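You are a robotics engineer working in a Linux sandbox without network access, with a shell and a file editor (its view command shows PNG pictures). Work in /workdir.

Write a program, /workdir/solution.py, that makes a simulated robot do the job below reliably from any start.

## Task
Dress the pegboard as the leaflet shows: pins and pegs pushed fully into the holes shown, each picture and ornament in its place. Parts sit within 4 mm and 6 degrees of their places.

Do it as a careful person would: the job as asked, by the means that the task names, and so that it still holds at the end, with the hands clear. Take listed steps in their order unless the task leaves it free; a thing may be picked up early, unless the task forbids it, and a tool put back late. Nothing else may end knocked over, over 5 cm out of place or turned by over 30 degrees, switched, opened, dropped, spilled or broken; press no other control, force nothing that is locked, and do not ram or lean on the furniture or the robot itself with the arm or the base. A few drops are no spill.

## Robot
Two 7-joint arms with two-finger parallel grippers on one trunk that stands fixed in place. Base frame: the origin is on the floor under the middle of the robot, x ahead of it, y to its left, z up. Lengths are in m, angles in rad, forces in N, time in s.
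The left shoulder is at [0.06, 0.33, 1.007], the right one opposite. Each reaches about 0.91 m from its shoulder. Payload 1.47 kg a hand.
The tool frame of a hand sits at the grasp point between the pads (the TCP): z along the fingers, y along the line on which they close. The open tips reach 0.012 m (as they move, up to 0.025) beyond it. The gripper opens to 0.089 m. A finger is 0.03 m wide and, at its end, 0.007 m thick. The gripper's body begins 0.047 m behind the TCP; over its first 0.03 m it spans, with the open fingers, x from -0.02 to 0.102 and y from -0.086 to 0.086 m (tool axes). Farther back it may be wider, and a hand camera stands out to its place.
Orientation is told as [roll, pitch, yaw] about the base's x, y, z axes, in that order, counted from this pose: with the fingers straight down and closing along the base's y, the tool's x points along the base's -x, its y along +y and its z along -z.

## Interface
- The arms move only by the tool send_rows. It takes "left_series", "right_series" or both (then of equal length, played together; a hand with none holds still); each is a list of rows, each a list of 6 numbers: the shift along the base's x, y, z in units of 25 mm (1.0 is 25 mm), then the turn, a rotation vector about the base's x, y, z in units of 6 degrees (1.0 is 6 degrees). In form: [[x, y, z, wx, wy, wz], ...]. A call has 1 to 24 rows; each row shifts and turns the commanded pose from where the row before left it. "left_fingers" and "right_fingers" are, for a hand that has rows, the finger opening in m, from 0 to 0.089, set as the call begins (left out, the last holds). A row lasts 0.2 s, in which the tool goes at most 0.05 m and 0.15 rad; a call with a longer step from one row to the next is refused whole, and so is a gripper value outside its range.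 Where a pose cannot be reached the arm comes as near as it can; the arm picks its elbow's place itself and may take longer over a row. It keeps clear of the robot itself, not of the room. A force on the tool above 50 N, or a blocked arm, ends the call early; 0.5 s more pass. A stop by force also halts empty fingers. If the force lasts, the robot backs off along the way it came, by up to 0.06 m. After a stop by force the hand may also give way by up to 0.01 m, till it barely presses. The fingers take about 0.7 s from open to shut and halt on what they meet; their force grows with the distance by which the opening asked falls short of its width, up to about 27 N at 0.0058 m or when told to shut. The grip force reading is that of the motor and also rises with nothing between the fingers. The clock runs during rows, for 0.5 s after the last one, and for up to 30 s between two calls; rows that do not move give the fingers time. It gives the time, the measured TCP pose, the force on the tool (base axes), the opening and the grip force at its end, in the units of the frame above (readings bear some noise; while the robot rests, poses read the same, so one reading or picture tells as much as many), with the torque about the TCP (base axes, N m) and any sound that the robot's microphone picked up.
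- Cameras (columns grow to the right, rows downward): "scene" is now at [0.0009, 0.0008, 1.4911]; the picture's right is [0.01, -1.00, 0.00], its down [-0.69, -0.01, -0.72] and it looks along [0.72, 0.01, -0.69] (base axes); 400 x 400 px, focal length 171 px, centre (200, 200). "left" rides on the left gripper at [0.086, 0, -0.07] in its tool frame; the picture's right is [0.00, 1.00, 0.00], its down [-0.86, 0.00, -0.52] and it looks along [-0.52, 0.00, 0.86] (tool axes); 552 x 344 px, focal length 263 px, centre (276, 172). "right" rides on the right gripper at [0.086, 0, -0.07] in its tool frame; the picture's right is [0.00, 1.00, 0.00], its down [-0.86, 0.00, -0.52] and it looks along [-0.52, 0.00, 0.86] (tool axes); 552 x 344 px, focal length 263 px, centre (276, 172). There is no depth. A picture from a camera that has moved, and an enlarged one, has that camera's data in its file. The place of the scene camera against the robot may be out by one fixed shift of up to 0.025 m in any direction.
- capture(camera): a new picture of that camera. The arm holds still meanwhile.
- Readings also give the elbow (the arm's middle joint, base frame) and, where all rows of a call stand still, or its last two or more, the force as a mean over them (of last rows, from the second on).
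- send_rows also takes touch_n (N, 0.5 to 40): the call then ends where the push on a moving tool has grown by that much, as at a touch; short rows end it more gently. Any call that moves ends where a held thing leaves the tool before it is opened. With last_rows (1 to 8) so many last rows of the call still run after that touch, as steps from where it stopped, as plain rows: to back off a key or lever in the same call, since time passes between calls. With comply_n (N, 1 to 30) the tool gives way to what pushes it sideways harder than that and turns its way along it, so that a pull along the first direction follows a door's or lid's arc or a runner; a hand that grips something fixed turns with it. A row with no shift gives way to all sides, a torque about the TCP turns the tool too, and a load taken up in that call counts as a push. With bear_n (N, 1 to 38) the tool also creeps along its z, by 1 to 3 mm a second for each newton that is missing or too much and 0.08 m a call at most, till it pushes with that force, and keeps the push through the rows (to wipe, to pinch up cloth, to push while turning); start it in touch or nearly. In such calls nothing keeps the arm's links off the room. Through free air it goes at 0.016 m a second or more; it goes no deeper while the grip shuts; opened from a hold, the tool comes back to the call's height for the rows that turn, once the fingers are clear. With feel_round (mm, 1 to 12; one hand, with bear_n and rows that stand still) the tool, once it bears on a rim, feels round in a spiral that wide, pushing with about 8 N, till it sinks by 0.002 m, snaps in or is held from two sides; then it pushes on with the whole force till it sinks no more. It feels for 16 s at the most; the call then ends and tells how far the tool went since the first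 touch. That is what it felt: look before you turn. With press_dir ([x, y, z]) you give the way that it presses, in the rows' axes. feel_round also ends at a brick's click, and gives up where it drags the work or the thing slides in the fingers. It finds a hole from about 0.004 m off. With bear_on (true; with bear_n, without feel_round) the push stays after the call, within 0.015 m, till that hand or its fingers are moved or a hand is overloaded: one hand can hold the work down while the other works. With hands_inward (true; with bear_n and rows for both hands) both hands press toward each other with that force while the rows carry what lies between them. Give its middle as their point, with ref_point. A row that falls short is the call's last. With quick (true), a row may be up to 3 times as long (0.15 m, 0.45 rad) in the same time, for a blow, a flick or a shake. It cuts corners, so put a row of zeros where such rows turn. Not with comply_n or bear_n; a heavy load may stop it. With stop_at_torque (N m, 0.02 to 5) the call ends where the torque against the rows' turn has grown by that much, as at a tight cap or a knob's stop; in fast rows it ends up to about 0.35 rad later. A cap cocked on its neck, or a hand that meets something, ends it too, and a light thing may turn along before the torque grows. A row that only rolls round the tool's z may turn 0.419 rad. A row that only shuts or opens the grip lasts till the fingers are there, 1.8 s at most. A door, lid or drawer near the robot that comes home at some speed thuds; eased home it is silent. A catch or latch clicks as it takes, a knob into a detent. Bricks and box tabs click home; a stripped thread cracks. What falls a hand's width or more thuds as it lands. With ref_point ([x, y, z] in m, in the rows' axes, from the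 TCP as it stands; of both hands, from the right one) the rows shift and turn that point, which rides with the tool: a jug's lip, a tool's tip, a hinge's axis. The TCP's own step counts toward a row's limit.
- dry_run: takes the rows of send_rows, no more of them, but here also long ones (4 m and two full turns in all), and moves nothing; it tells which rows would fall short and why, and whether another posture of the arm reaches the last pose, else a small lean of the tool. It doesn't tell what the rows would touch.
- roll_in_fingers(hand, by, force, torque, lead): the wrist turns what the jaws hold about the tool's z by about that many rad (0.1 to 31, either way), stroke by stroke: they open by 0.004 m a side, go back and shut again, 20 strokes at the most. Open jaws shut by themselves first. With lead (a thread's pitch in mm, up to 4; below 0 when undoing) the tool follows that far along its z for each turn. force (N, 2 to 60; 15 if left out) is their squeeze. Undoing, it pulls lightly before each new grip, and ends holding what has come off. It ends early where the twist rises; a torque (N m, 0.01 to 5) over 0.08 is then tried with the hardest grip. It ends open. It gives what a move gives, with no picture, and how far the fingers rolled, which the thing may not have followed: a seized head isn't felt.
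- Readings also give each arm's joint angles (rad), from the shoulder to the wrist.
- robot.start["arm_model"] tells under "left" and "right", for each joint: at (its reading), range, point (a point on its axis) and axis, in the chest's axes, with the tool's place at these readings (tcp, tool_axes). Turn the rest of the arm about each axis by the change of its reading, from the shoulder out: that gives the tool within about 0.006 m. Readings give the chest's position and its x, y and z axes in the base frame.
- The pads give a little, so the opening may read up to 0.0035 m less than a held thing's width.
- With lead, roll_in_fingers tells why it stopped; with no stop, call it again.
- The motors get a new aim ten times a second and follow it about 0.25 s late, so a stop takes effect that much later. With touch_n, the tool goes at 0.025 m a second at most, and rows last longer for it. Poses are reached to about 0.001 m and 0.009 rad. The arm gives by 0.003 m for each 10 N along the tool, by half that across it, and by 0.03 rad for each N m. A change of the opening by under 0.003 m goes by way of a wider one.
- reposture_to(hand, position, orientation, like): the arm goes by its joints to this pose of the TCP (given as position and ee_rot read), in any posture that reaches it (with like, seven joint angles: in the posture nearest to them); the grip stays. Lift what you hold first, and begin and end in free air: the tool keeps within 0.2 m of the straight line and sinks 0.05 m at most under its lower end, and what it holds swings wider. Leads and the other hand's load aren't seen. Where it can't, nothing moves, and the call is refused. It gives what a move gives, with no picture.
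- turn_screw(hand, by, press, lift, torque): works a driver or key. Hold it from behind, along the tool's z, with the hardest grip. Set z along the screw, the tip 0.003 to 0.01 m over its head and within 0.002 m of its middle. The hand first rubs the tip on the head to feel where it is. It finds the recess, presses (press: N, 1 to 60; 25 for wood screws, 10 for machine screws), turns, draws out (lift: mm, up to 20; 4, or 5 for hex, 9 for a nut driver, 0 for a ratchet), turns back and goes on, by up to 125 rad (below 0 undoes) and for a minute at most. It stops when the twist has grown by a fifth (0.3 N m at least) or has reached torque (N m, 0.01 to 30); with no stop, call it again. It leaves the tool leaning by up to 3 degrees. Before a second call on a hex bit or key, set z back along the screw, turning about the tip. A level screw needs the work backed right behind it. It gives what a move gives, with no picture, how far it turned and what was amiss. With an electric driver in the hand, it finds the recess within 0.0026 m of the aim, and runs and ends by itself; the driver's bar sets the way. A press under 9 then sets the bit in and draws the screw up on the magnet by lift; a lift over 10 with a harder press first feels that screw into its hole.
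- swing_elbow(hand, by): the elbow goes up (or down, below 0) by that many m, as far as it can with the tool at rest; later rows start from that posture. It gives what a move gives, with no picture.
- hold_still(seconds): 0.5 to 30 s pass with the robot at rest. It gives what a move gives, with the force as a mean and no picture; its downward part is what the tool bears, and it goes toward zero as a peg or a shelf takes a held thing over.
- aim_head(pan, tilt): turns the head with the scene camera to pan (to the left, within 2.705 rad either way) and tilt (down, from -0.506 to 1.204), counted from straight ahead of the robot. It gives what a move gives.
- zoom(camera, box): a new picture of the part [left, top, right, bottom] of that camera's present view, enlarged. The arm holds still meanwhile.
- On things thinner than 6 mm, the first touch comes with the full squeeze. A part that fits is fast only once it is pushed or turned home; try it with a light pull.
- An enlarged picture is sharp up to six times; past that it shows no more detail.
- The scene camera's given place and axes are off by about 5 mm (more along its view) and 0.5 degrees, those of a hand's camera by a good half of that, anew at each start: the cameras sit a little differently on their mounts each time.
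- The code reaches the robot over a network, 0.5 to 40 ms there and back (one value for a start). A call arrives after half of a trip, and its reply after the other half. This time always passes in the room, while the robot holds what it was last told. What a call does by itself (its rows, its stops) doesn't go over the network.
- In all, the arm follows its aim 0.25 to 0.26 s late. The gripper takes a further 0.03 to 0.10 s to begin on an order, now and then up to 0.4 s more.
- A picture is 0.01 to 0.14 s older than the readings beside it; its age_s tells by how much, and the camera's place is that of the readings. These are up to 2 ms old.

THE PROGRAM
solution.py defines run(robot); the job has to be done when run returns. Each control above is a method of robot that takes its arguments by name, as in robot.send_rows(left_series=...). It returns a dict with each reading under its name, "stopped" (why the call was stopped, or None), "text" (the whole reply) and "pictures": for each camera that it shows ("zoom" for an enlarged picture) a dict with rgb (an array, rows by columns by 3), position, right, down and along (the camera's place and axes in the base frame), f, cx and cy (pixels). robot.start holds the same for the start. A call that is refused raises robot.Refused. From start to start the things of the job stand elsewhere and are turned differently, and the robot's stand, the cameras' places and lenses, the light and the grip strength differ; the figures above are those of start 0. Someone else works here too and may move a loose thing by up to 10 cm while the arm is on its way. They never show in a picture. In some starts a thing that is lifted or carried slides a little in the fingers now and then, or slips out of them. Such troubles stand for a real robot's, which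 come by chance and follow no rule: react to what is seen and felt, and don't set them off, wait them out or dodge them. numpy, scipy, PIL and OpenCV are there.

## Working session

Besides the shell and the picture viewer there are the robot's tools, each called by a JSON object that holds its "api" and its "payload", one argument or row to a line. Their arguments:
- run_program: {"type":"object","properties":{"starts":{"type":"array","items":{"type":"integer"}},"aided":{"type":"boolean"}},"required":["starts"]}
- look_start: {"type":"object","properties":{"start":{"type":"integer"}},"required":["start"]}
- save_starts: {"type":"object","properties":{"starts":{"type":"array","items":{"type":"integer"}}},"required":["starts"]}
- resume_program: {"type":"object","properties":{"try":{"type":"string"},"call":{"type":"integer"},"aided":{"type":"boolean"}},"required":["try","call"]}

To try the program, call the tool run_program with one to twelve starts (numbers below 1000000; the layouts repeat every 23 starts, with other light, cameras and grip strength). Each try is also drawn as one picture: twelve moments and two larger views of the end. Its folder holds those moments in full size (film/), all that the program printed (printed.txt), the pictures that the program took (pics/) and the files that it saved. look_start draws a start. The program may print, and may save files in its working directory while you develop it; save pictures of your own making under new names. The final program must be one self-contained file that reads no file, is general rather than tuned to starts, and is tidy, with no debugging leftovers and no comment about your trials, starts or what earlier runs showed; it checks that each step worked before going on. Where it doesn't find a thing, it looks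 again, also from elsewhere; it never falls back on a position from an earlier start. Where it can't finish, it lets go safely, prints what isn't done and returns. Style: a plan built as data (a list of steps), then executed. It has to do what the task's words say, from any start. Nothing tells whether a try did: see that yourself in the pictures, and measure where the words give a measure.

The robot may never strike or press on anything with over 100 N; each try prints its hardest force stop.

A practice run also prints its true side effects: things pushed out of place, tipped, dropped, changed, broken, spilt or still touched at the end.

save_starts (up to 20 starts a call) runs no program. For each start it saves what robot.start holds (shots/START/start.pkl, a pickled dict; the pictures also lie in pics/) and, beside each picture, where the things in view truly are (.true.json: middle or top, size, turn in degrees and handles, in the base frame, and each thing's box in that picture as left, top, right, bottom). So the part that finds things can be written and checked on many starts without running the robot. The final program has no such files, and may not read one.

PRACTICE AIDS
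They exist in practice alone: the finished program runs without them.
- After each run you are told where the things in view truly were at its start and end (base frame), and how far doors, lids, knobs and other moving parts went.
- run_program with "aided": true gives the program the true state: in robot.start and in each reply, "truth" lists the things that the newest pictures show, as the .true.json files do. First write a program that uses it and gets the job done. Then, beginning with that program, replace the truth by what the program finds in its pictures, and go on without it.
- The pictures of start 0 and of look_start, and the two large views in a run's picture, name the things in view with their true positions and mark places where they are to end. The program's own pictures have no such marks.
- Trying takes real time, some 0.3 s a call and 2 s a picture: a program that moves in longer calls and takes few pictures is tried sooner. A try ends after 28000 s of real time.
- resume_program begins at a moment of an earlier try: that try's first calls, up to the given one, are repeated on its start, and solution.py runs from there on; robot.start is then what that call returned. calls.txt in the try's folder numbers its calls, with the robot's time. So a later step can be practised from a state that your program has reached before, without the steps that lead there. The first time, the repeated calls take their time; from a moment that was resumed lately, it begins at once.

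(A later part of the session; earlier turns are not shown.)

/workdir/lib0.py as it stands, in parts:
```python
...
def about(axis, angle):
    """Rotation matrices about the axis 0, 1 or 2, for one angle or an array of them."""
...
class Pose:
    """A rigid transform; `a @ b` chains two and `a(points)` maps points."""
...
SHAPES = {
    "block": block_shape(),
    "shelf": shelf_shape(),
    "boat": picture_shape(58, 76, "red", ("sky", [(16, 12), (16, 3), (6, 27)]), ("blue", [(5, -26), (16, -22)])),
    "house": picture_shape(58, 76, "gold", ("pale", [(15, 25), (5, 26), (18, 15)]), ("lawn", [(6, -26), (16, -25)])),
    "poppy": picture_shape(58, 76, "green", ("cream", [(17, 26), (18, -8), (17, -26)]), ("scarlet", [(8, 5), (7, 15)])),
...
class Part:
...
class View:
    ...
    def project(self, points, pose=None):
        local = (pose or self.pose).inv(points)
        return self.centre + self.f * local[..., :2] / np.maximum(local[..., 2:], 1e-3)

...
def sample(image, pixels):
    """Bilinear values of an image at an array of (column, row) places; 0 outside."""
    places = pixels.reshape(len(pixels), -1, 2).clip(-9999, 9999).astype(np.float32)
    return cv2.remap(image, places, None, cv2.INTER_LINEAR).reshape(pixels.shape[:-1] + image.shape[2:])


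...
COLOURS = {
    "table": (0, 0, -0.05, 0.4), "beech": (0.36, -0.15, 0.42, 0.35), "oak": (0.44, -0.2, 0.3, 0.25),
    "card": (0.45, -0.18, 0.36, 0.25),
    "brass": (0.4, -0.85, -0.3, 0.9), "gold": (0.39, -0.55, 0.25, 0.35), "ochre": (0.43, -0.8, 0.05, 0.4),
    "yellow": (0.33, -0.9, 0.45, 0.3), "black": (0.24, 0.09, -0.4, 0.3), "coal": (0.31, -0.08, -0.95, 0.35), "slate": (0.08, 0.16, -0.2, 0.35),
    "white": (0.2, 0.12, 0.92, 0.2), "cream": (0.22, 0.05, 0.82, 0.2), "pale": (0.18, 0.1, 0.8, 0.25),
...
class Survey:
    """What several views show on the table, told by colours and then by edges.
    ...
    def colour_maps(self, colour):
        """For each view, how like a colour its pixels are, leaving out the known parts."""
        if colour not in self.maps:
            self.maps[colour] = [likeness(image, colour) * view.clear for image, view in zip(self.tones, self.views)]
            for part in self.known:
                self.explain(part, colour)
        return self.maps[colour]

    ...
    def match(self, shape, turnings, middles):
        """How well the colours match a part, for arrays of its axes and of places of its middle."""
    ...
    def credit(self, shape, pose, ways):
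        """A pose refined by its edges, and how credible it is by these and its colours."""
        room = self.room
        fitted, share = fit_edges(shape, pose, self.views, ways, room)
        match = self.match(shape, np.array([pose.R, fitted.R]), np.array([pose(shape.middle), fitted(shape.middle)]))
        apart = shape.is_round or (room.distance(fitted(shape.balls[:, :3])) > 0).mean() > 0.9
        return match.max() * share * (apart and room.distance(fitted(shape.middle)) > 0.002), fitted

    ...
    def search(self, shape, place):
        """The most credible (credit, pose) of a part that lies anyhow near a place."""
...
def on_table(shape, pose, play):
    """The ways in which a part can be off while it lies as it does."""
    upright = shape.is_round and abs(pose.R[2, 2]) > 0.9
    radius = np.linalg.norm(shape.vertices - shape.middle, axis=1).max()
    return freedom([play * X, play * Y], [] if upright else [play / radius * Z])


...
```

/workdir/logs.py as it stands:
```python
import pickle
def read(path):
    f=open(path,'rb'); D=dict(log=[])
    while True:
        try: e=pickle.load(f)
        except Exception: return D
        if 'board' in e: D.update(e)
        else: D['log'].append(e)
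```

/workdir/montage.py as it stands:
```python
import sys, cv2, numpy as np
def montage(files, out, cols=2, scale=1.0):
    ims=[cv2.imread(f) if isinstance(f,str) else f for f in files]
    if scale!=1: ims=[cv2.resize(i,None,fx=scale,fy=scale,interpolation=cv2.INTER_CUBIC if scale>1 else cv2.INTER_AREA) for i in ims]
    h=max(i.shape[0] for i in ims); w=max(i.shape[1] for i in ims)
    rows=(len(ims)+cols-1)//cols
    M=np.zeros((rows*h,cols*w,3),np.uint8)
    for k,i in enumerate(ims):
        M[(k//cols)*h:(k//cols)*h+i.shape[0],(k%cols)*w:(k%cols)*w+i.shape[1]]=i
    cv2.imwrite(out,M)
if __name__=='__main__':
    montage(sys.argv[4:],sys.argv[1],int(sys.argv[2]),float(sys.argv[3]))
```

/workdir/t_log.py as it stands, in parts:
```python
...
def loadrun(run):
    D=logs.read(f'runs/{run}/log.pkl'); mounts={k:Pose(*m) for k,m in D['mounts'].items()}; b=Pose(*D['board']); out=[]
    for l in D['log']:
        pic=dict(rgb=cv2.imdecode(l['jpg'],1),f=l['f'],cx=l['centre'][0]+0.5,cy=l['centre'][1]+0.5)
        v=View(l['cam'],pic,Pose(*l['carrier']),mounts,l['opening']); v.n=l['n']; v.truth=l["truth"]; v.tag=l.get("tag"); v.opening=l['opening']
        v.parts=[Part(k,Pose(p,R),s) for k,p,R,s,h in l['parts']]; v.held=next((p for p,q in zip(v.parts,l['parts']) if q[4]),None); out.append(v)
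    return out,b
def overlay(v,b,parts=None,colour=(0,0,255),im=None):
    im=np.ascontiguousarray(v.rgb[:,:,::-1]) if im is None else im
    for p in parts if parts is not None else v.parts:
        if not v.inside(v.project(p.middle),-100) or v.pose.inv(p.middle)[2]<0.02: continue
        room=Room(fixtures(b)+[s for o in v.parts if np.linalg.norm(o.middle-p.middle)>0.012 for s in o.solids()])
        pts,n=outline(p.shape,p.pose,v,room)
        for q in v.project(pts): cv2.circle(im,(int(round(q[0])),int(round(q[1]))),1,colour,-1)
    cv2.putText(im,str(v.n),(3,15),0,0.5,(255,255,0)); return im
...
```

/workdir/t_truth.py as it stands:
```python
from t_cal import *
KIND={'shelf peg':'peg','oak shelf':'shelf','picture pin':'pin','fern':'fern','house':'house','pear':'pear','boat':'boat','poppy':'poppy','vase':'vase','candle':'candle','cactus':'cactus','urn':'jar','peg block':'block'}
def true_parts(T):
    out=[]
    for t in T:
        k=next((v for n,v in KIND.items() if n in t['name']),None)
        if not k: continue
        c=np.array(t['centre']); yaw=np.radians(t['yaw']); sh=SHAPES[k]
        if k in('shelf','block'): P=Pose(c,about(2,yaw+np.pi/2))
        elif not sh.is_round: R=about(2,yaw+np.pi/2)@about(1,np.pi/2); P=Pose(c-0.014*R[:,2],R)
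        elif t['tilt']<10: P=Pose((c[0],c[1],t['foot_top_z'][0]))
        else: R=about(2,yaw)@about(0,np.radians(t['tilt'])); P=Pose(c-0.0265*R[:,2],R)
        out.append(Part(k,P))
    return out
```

```bash
cd /workdir; python odd.py 024 | cut -c1-135 | awk '{k=$0; sub(/^\[[^]]*\]/,"",k); if(k!=p)print; p=k}'
```

```text
== runs/024_start0
[81 136s] entered off [-20.9 0.7 -0.9] F [-1 -0.5 0.5] w 13.6 pin
[84 139s] fit pin -0.195 -0.14 
[391 567s] fit poppy -0.195 -0.14 
[397 571s] stop send_rows stopped in row 3 (left hand): the held thing left the tool; th 
[397 573s] SETBACK the poppy slipped out of the fingers 
[450 701s] SEEK poppy 0.03 z [-0.3 0.8 -0.5] t-b [243.5 -760.7 2.] yaw -90.0 tilt 0 
[460 743s] SEEK poppy 0.02 z [-1 -0.2 0.1] t-b [258.5 -742.2 -22.] yaw -90.0 tilt 0 
[472 791s] SEEK poppy 0.06 z [-0 1 -0.] t-b [255.7 -741.6 28.4] yaw -90.0 tilt 0 
[472 791s] SURVEY missing {'poppy': 1} 
[745 1246s] fit shelf -0.13 -0.07 
[871 1412s] SETBACK no clear way for the left arm 
[933 1551s] SEEK poppy 0.05 z [-0.9 -0 0.5] t-b [260.6 416.1 21.9] yaw -90.0 tilt 0 
[941 1594s] SEEK poppy 0.05 z [-0.8 0.1 0.5] t-b [262.8 412.8 18.7] yaw -90.0 tilt 0 
[949 1638s] SEEK poppy 0.05 z [-0.9 -0.1 0.5] t-b [260.3 413 22.] yaw -90.0 tilt 0 
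[949 1638s] SURVEY missing {'poppy': 1} 
[1020 1720s] placed shelf [-3.2 0.9 0.8] share 0.58 t-b [3.5 -1.9 -0.9] yaw -90.0 tilt 2 
[1028 1720s] AGAIN shelf 
[1079 1815s] SURVEY missing {'poppy': 1} 
[1130 1958s] SEEK poppy 0.03 z [-0.7 0.6 -0.4] t-b [251.3 -738.2 21.7] yaw -90.0 tilt 0 
[1140 2002s] SEEK poppy 0.06 z [-0.1 -1 0.2] t-b [261.2 -740.1 18.9] yaw -90.0 tilt 0 
[1147 2061s] SEEK poppy 0.06 z [-0.9 0.4 -0.] t-b [237.9 406 26.8] yaw -90.0 tilt 0 
[1147 2061s] SURVEY missing {'poppy': 1} 
end offsets: poppy[-30.1 -0. -61.8]
== runs/024_start11
[67 123s] SEEK pin 0.53 z [-0.1 1 -0.] t-b [0.2 -0.2 0.6] yaw 4.0 tilt 92 
[126 213s] entered off [-21.3 0.2 0.2] F [0.1 -0.3 -0.1] w 13.6 pin
[129 217s] fit pin -0.065 -0.14 
[490 729s] placed peg [3.3 -0.5 -1.1] share 0.74 t-b [-3.1 -0.5 -0.1] yaw 95.0 tilt 92 
[524 773s] placed peg [3.1 0.3 -0.9] share 0.71 t-b [-2.8 -0.3 -0.3] yaw 94.0 tilt 92 
[550 816s] entered off [-20.2 0.4 -0.8] F [-0.1 -0.6 -0.5] w 11.6 peg
[553 820s] fit peg 0.195 -0.21 
[854 1202s] AGAIN vase 
end offsets: 
== runs/024_start2
[65 123s] SEEK pin 0.51 z [0 -1 -0.] t-b [-0.3 -0.2 0.4] yaw -179.0 tilt 92 
[75 150s] SEEK pin 0.38 z [-0 -1 -0.1] t-b [0 -0.8 -0.1] yaw -1.0 tilt 92 
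[176 299s] SHIFT pin 0.065 0.0 
[277 502s] SETBACK no way to take a pin to its place 
[479 891s] SHIFT poppy -0.195 -0.14 
[500 934s] grip [0.5 0 0.1] [0 0.4 0.] 0.48 t-b [-0.8 -0.4 -0.2] yaw -90.0 tilt 90 poppy
[663 1197s] placed peg [2.7 0.4 -1.] share 0.72 t-b [-2.9 -0.4 -0.3] yaw 91.0 tilt 92 
[697 1244s] placed peg [3 1 -0.9] share 0.76 t-b [-3.3 -1 -0.4] yaw 94.0 tilt 92 
[1003 1667s] SETBACK no way to take a pin to its place 
end offsets: pin[ -0.8 -130. -1.3] fern[-193.3 135. -252. ] shelf[-0.6 -2. -0.3]
== runs/024_start25
[66 120s] SEEK pin 0.63 z [0 -1 -0.] t-b [-0.2 -0.3 0.1] yaw -179.0 tilt 92 
[76 145s] SEEK pin 0.32 z [-0.4 -0.7 0.5] t-b [5.1 -6.4 -9.3] yaw -1.0 tilt 92 
[108 223s] SEEK pin 0.1 z [0 -1 0.1] t-b [105.8 -105.2 3.7] yaw -90.0 tilt 0 
[126 258s] SEEK pin 0.0 z [0.2 -1 -0.1] t-b [94.3 -77.3 15.3] yaw -90.0 tilt 0 
[193 368s] SHIFT pin 0.0 -0.07 
[250 509s] SEEK pin 0.63 z [-0.1 -1 -0.] t-b [-0.5 0.7 -0.] yaw 179.0 tilt 92 
[268 542s] SEEK pin 0.31 z [-0.1 -1 0.] t-b [-0.1 -0.4 -0.2] yaw -1.0 tilt 92 
[296 615s] SEEK pin 0.0 z [0.1 -1 -0.1] t-b [163.7 -77.5 -3.9] yaw 179.0 tilt 92 
[312 659s] SEEK pin 0.12 z [-0.2 1 0.1] t-b [33.8 -151.9 -7.8] yaw -1.0 tilt 92 
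[330 699s] SEEK pin 0.1 z [-0.3 -0.8 0.5] t-b [71.5 101.9 -16.9] yaw 179.0 tilt 92 
[416 833s] SHIFT pin 0.195 0.0 
[478 967s] SETBACK the fingers did not close on the pin 
[564 1121s] SETBACK the fingers did not close on the pear 
[595 1186s] SEEK pear 0.5 z [1 -0.1 0.] t-b [-0 -0.5 0.4] yaw -97.0 tilt 90 
[689 1327s] SHIFT shelf 0.0 -0.07 
[764 1458s] SHIFT poppy -0.195 -0.14 
[978 1799s] placed peg [3 -0.3 -0.7] share 0.79 t-b [-3.2 -0.7 -0.4] yaw 94.0 tilt 92 
end offsets: shelf[-0.6 -2. -0.1]
== runs/024_start9
[76 129s] grip [-0.1 0 7.1] [-0 -1 0.] 0.75 t-b [0.5 0.1 0.4] yaw 90.0 tilt 91 pin
[78 129s] grip [-0.4 0 6.8] [0 -2 0.] 0.74 t-b [0.7 -0 0.2] yaw 90.0 tilt 91 pin
[79 136s] fit pin -0.195 -0.14 
[164 254s] pick pin [-0.3 0.7 0.] share 0.41 t-b [0.1 -0.4 -0.6] yaw 5.0 tilt 0 
[191 292s] grip [-4.1 0 8.5] [0 0.8 0.] 0.77 t-b [0.1 -0.1 0.1] yaw -91.0 tilt 90 pin
[193 292s] grip [-3.6 0 8.9] [0 1.9 0.] 0.74 t-b [0.1 -0.1 0.7] yaw -91.0 tilt 90 pin
[194 298s] fit pin 0.065 0.0 
[215 322s] pick pin [1.1 -1.6 0.] share 0.32 t-b [-1.2 1.7 -0.6] yaw -176.0 tilt 0 
[374 559s] grip [3.5 0 2.] [-0 3.9 -0.] 0.64 t-b [-0.3 0.2 0.4] yaw -90.0 tilt 3 boat
[376 559s] grip [3.3 -0 2.2] [-0 3.8 0.] 0.69 t-b [-0.4 0.2 0.5] yaw -90.0 tilt 3 boat
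[377 572s] fit boat -0.065 -0.14 
[523 781s] placed peg [4 -0.1 -1.2] share 0.77 t-b [-4.1 0.1 0.] yaw -86.0 tilt 92 
[553 824s] entered off [-22 -1.4 -0.1] F [-0.4 -0.8 -0.9] w 11.6 peg
[556 827s] fit peg 0.195 -0.21 
[563 834s] entered off [-21.6 0.3 -0.3] F [-0.8 -0.1 0.] w 11.6 peg
[566 838s] fit peg 0.195 -0.21 
[569 839s] grip [-2.8 -0 1.8] [0 -0.2 -0.] 0.71 t-b [-2.2 -4.3 2.3] yaw 84.0 tilt 91 peg
[573 845s] entered off [-19.6 1.5 -1.] F [-0.6 0.4 -0.5] w 11.6 peg
[576 848s] fit peg 0.195 -0.21 
[579 849s] grip [0.6 -0 -0.3] [0 0.4 -0.] 0.76 t-b [-1.8 -3.4 1.9] yaw 83.0 tilt 92 peg
[583 855s] entered off [-20.1 0 -0.4] F [-1 0.3 -0.3] w 11.6 peg
[586 859s] fit peg 0.195 -0.21 
[589 860s] grip [-0.3 0 0.2] [0 0.2 -0.] 0.74 t-b [-2.3 -4.3 2.1] yaw 84.0 tilt 91 peg
[593 866s] entered off [-19.5 1.7 -1.4] F [-0.5 -0.2 0.1] w 11.6 peg
[596 870s] fit peg 0.195 -0.21 
[599 871s] grip [0.7 -0 -0.5] [0 -0.1 -0.] 0.76 t-b [-2.4 -3 1.] yaw 85.0 tilt 91 peg
[602 876s] entered off [-20.3 -0.3 -1.9] F [-0.4 -0.3 -0.1] w 11.6 peg
[605 879s] fit peg 0.195 -0.21 
[608 880s] grip [-1 0 0.5] [-0 -0.2 -0.] 0.74 t-b [-2.6 -3.7 2.1] yaw 85.0 tilt 91 peg
[612 886s] entered off [-19.8 -1.1 0.8] F [-0.5 0.5 -1.1] w 11.6 peg
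[614 889s] SETBACK the peg does not go into its place 
[624 904s] grip [4 -0 -1.8] [0 1.8 -0.] 0.57 t-b [-0.1 0.3 0.2] yaw -90.0 tilt 3 peg
[730 1079s] grip [9.2 0 4.9] [-0 2.7 0.] 0.63 t-b [0.9 1.4 0.] yaw 87.0 tilt 3 shelf
[732 1079s] grip [8.1 0 4.8] [-0 2.6 0.] 0.64 t-b [0.9 0.3 0.] yaw 87.0 tilt 3 shelf
[733 1092s] fit shelf 0.13 -0.21 
[747 1106s] DRAG shelf -0.13 -0.07 
[789 1184s] SEEK shelf 0.7 z [0 -0 1.] t-b [-0.5 -0.2 0.8] yaw -89.0 tilt 0 
[933 1396s] SHIFT candle 0.085 -0.21 
end offsets: 
```

```bash
cd /workdir && cat show.sh; grep -n "" runs/024_start0/notes.txt | sed -n '/PLAN poppy/,/SETBACK/p' | cut -c1-170 | head -20; python - <<'EOF'
from t_log import *
V,b=loadrun('024_start0')
ims=[overlay(v,b) for v in V if 378<v.n<440]
montage(ims,'v/a.png',5,0.55)
EOF
```

```text
#!/bin/sh
# show.sh RUN FROM TO : notes between two call numbers, compact
awk -v a=$2 -v b=$3 '{n=substr($1,2)+0} n>=a && n<=b' runs/$1/notes.txt | grep -v " width " | sed 's/true-believed/t-b/; s/  */ /g; s/\[ /[/g; s/ \]/]/g; s/\. / /g; s/array//g' | cut -c1-${4:-170}
86:[366 522s] PLAN poppy -0.195 -0.14 | left cost 0.4+0.4 open 76 z[-0.1 -0.  -1. ] x[ 1.   0.  -0.1]
87:[373 534s]   pick poppy [0.  0.1 0. ] share 0.64 true-believed [ 0.4  0.1 -0.1] yaw -90.0 tilt 90
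88:[379 543s]   width 58.0 58.0
89:[384 550s]   fit poppy -0.195 -0.14 | left cost 0.4+1.7 open 76 z[ 1.   0.  -0.1] x[ 0.1 -0.   1. ]
90:[388 554s]   grip [-2.6 -0.   2.2] [-0.  3. -0.] 0.59 true-believed [-0.1  0.3  0.1] yaw -90.0 tilt 3
91:[390 554s]   grip [-2.4 -0.   1.8] [-0.   3.2 -0. ] 0.6 true-believed [ 0.2  0.3 -0.2] yaw -90.0 tilt 3
92:[391 567s]   fit poppy -0.195 -0.14 | left cost 0.4+1.6 open 76 z[ 1.   0.  -0.2] x[ 0.2 -0.   1. ]
93:[394 568s]   grip [-0.3  0.   0.2] [-0. -0.  0.] 0.57 true-believed [-0.4 -0.   0.5] yaw -90.0 tilt 1
94:[397 571s]   stop send_rows stopped in row 3 (left hand): the held thing left the tool; the commanded pose is now the measured one [0.7476, -0.1651, 0.8787] [0.6624, -
95:[397 573s] SETBACK the poppy slipped out of the fingers
```

View /workdir/v/a.png

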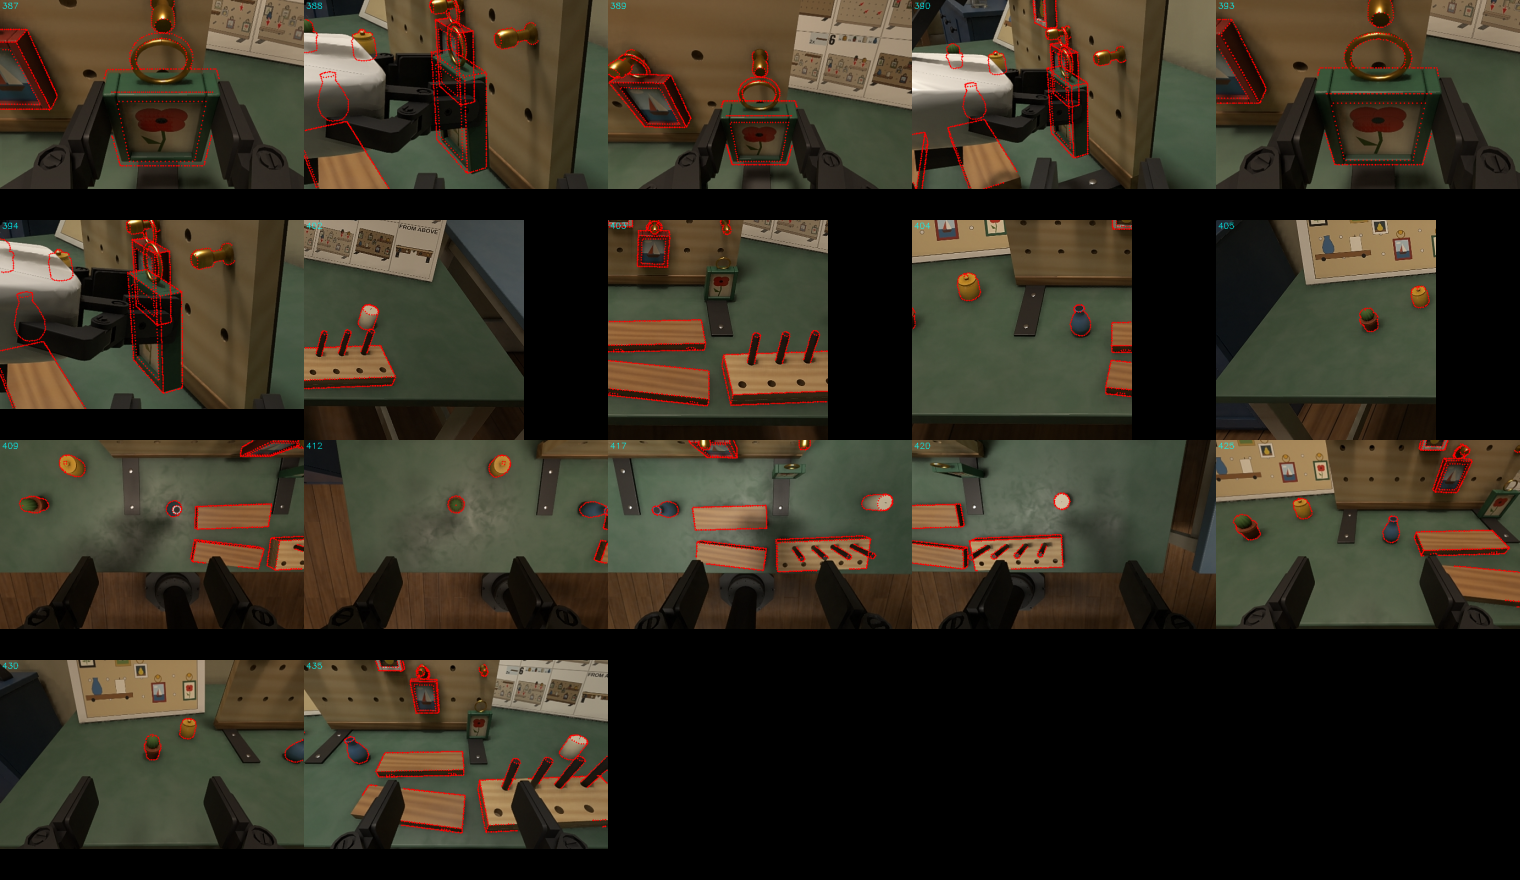

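```bash
cd /workdir && cat > t_a.py <<'EOF'
from t_log import *
np.set_printoptions(precision=2,suppress=True)
V,b=loadrun('024_start0'); vs=[v for v in V if 402<=v.n<=440]
t=[t for v in vs for t in v.truth if 'poppy' in t['name']][0]; sh=SHAPES['poppy']
P=Pose(np.array(t['centre'])-sh.middle); known=[p for p in V[[v.n for v in V].index(435)].parts]
S=Survey(vs,b,known,stacked=True)
print('match',S.match(sh,P.R[None],P(sh.middle)[None]),'credit',S.credit(sh,P,on_table(sh,P,0.004))[0])
c,Q=S.search(sh,P(sh.middle)+(0.01,0.01,-0.01)); print(c,(Q(sh.middle)-P(sh.middle))*1000,Q.R)
for v,im in zip(vs,S.tones):
    if v.n in (403,435,439,417):
        print(v.n,v.camera)
        for col in ('green','cream','scarlet','brass'):
            pts=[s.point for s in sh.spots if s.colour==col and (s.facing is None or s.facing[0]<-0.5)]
            print('  ',col,np.median(sample(im,v.project(P(pts))),0),COLOURS[col])
EOF
python t_a.py
```

```text
match [0.27] credit 0.18033121460352258
0.14708180049331301 [ -0.6  -13.51   2.07] [[-0.95 -0.32  0.05]
 [ 0.32 -0.88  0.35]
 [-0.07  0.35  0.93]]
403 scene
   green [-0.23 -0.17 -0.89] (-0.12, -0.05, -0.03, 0.25)
   cream [ 0.28 -0.05 -0.1 ] (0.22, 0.05, 0.82, 0.2)
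   scarlet [ 1.46 -0.32 -1.02] (1.3, -0.22, -0.1, 0.3)
   brass [ 0.37 -0.6  -0.6 ] (0.4, -0.85, -0.3, 0.9)
417 right
   green [-0.01 -0.07 -0.33] (-0.12, -0.05, -0.03, 0.25)
   cream [ 0.06 -0.06 -0.24] (0.22, 0.05, 0.82, 0.2)
   scarlet [ 0.25 -0.05 -0.14] (1.3, -0.22, -0.1, 0.3)
   brass [ 0.21 -0.36 -0.55] (0.4, -0.85, -0.3, 0.9)
435 right
   green [-0.16 -0.14 -0.85] (-0.12, -0.05, -0.03, 0.25)
   cream [ 0.29 -0.05 -0.18] (0.22, 0.05, 0.82, 0.2)
   scarlet [ 1.39 -0.37 -1.04] (1.3, -0.22, -0.1, 0.3)
   brass [ 0.35 -0.46 -0.48] (0.4, -0.85, -0.3, 0.9)
```

```bash
cd /workdir && ./show.sh 024_start2 176 280 150; ./show.sh 024_start9 535 630 150 | head -24; python - <<'EOF'
from t_log import *
V,b=loadrun('024_start9')
ims=[overlay(v,b) for v in V if 545<v.n<582]
montage(ims,'v/a.png',4,0.7)
EOF
```

```text
[176 299s] placed pin [-0.5 0.4 -0.7] share 0.83 t-b [-0.1 -0.4 0.4] yaw 91.0 tilt 92
[176 299s] SHIFT pin 0.065 0.0 | right cost 3.5+0.9 open 71 z[0.1 0.1 -1.] x[1 -0 0.1]
[182 340s] pick pin [0.2 -0.7 0.] share 0.62 t-b [-0.2 -0 -0.1] yaw -1.0 tilt 92
[197 360s] grip [-0.4 0 0.8] [0 -0.5 -0.] 0.5 t-b [0.5 -0.3 0.1] yaw 88.0 tilt 85
[199 360s] grip [-0.6 0 0.7] [-0 -0.4 0.] 0.54 t-b [0.5 -0.1 0.1] yaw 88.0 tilt 85
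[226 405s] SURVEY missing {}
[226 405s] PLAN pin 0.065 0.0 | left cost 1.0+2.0 open 30 z[0 -0 -1.] x[1 0 0.]
[231 436s] pick pin [0.4 -0 0.] share 0.71 t-b [-0.2 -0.3 0.2] yaw 90.0 tilt 92
[239 448s] meet pin 0.065 0.0 | left cost 1.0+0.2 open 22 z[-0 -0 -1.] x[-0 -1 0.] | right cost 0.0+0.5 open 24 z[0 1 0.] x[0 0 -1.]
[247 461s] grip [0.3 0 0.] [-0 -3.8 -0.] 0.72 t-b [-0.4 0.2 -0.] yaw 0.0 tilt 94
[262 486s] fit pin 0.065 0.0 | right cost 0.0+0.6 open 32 z[1 -0 -0.] x[0 0.9 -0.4]
[266 490s] grip [0.1 -0 -0.2] [-0 -0.6 -0.] 0.72 t-b [0.1 -0.9 -0.1] yaw -92.0 tilt 90
[270 496s] entered off [-14.5 0.4 -0.6] F [0.2 0.6 -0.1] w 13.7
[271 498s] pushed off [-0.6 0.6 -0.8] F [0 0.8 0.3] w 13.7
[273 498s] held 74.5
[277 502s] placed pin [-0.9 0.1 -1.2] share 0.85 t-b [0.3 -0.1 -0.1] yaw -79.0 tilt 92
[277 502s] SETBACK no way to take a pin to its place
[544 812s] fit peg 0.195 -0.21 | left cost 0.0+1.0 open 30 z[1 -0 -0.] x[-0 -0.9 0.4]
[549 818s] grip [-1 0 -0.1] [0 -1.6 0.] 0.72 t-b [-0.3 0.5 -0.1] yaw 90.0 tilt 90
[553 824s] entered off [-22 -1.4 -0.1] F [-0.4 -0.8 -0.9] w 11.6
[556 827s] fit peg 0.195 -0.21 | left cost 0.0+0.5 open 30 z[1 -0 0.] x[-0 -0.9 0.4]
[559 828s] grip [-2 0 0.5] [-0 -1.7 0.] 0.7 t-b [-0.4 -2 0.9] yaw 87.0 tilt 91
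[563 834s] entered off [-21.6 0.3 -0.3] F [-0.8 -0.1 0.] w 11.6
[566 838s] fit peg 0.195 -0.21 | left cost 0.0+0.3 open 30 z[1 -0.1 0.] x[-0.1 -0.9 0.4]
[569 839s] grip [-2.8 -0 1.8] [0 -0.2 -0.] 0.71 t-b [-2.2 -4.3 2.3] yaw 84.0 tilt 91
[573 845s] entered off [-19.6 1.5 -1.] F [-0.6 0.4 -0.5] w 11.6
[576 848s] fit peg 0.195 -0.21 | left cost 0.0+0.3 open 30 z[1 -0.1 0.] x[-0.1 -0.9 0.4]
[579 849s] grip [0.6 -0 -0.3] [0 0.4 -0.] 0.76 t-b [-1.8 -3.4 1.9] yaw 83.0 tilt 92
[583 855s] entered off [-20.1 0 -0.4] F [-1 0.3 -0.3] w 11.6
[586 859s] fit peg 0.195 -0.21 | left cost 0.0+0.4 open 30 z[1 -0.1 0.] x[-0.1 -0.9 0.4]
[589 860s] grip [-0.3 0 0.2] [0 0.2 -0.] 0.74 t-b [-2.3 -4.3 2.1] yaw 84.0 tilt 91
[593 866s] entered off [-19.5 1.7 -1.4] F [-0.5 -0.2 0.1] w 11.6
[596 870s] fit peg 0.195 -0.21 | left cost 0.0+0.4 open 30 z[1 -0 0.] x[-0.1 -0.9 0.4]
[599 871s] grip [0.7 -0 -0.5] [0 -0.1 -0.] 0.76 t-b [-2.4 -3 1.] yaw 85.0 tilt 91
[602 876s] entered off [-20.3 -0.3 -1.9] F [-0.4 -0.3 -0.1] w 11.6
[605 879s] fit peg 0.195 -0.21 | left cost 0.0+0.4 open 30 z[1 -0.1 0.] x[-0.1 -0.9 0.4]
[608 880s] grip [-1 0 0.5] [-0 -0.2 -0.] 0.74 t-b [-2.6 -3.7 2.1] yaw 85.0 tilt 91
[612 886s] entered off [-19.8 -1.1 0.8] F [-0.5 0.5 -1.1] w 11.6
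[614 889s] SETBACK the peg does not go into its place
[622 904s] grip [2.8 0 -0.4] [-0 3.3 0.] 0.52 t-b [0.6 1 1.7] yaw -90.0 tilt 3
[624 904s] grip [4 -0 -1.8] [0 1.8 -0.] 0.57 t-b [-0.1 0.3 0.2] yaw -90.0 tilt 3
```

View /workdir/v/a.png

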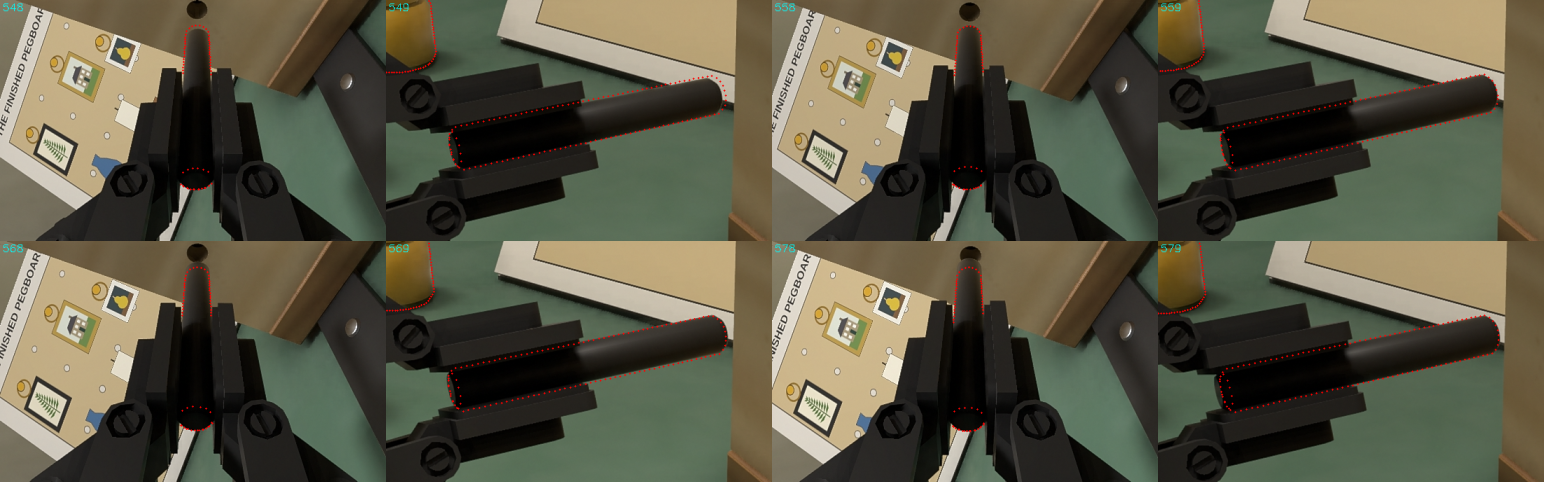

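```bash
cd /workdir && awk '{n=substr($1,2)+0} (n>=460 && n<=480) || (n>=540 && n<=600) || (n>=680&&n<=692)' runs/024_start25/notes.txt | sed 's/true-believed/t-b/; s/  */ /g' | cut -c1-150; cat > t_a.py <<'EOF'
from t_log import *
np.set_printoptions(precision=2,suppress=True)
V,b=loadrun('024_start25'); sh=SHAPES['pin']; ims=[]
for lo,hi in ((67,76),(251,268)):
    vs=[v for v in V if lo<=v.n<=hi]; known=vs[0].parts
    t=min([t for v in vs for t in v.truth if 'pin' in t['name']],key=lambda t:np.linalg.norm(np.array(t['centre'])-(0.663,-0.314,0.748)))
    S=Survey(vs,b,known,stacked=True); c,Q=S.search(sh,np.array(t['centre'])+0.002); print(c,(Q(sh.middle)-t['centre'])*1000,Q.R[:,2])
    P=Pose(t['centre'],about(2,-np.pi/2)@about(1,np.radians(88)))@Pose(-sh.middle)
    print(' true: match',S.match(sh,P.R[None],P(sh.middle)[None]),S.credit(sh,P,on_table(sh,P,0.003))[0], 'found match',S.match(sh,Q.R[None],Q(sh.middle)[None]))
    for v,m in zip(vs,S.colour_maps('brass')):
        im=overlay(v,b,[Part('pin',Q)]); im[...,0]=np.maximum(im[...,0],m*255); ims.append(im)
ims+=[overlay(v,b) for v in V if 462<v.n<479 or 550<v.n<565]
montage(ims,'v/a.png',4,0.65)
EOF
python t_a.py
```

```text
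[465 918s] SURVEY missing {}
[465 918s] PLAN pin 0.195 0.0 | right cost 4.0+1.5 open 30 z[ 0.5 0. -0.9] x[ 0.9 -0. 0.5]
[469 954s] pick pin [ 0.3 -0.4 0. ] share 0.94 t-b [-0.5 0.4 1.8] yaw 91.0 tilt 92
[477 966s] width 14.8 12.0
[478 967s] SETBACK the fingers did not close on the pin
[543 1091s] entered off [-14.2 -0. -0.4] F [ 0.2 -1. -0.7] w 13.6
[544 1093s] pushed off [-0.1 -0. -0. ] F [-1.8 -0.8 -0.5] w 13.6
[546 1093s] held 74.9
[550 1097s] placed pin [-0.3 0.1 -0.9] share 0.86 t-b [-0.4 -0.2 -0.2] yaw 86.0 tilt 92
[550 1097s] PLAN pear 0.0 -0.07 | left cost 0.0+1.0 open 60 z[ 0. -0. -1.] x[ 1. -0. 0.]
[555 1108s] pick pear [ 0.3 -0.2 0. ] share 0.76 t-b [ 0.5 0.1 -0.1] yaw -92.0 tilt 90
[563 1119s] width 0.2 50.0
[564 1121s] SETBACK the fingers did not close on the pear
[595 1186s] SEEK pear 0.5 z [ 1. -0.1 0. ] t-b [-0. -0.5 0.4] yaw -97.0 tilt 90
[595 1186s] SURVEY missing {}
[595 1186s] PLAN house 0.065 0.0 | left cost 0.0+1.5 open 63 z[ 0. 0. -1.] x[1. 0.1 0. ]
[600 1199s] pick house [0.4 0.2 0. ] share 0.65 t-b [-0.3 -0.3 -0.1] yaw -87.0 tilt 90
[682 1321s] threaded off [ 1.3 -0.5 7.7] F [-0.8 0.3 0. ] w 57.9
[683 1323s] lowered off [ 1.2 -0.2 -0.5] F [ 0.3 -0.3 -0.5] w 57.9
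[685 1323s] held 61.5
[689 1327s] placed boat [ 0.9 1. -0.5] share 0.64 t-b [0.1 0. 0.6] yaw -90.0 tilt 1
[689 1327s] SHIFT shelf 0.0 -0.07 | right cost 0.1+0.3 open 74 z[ 0. 0. -1.] x[-0.1 1. 0. ]
0.3821330395324944 [ 0.34 -0.38 -0.09] [-0.04 -1.   -0.04]
 true: match [0.39] 0.2335227256600703 found match [0.4]
0.4215630145169192 [ 0.21 -0.11 -0.04] [-0.03 -1.   -0.06]
 true: match [0.43] 0.229592303014051 found match [0.46]
```

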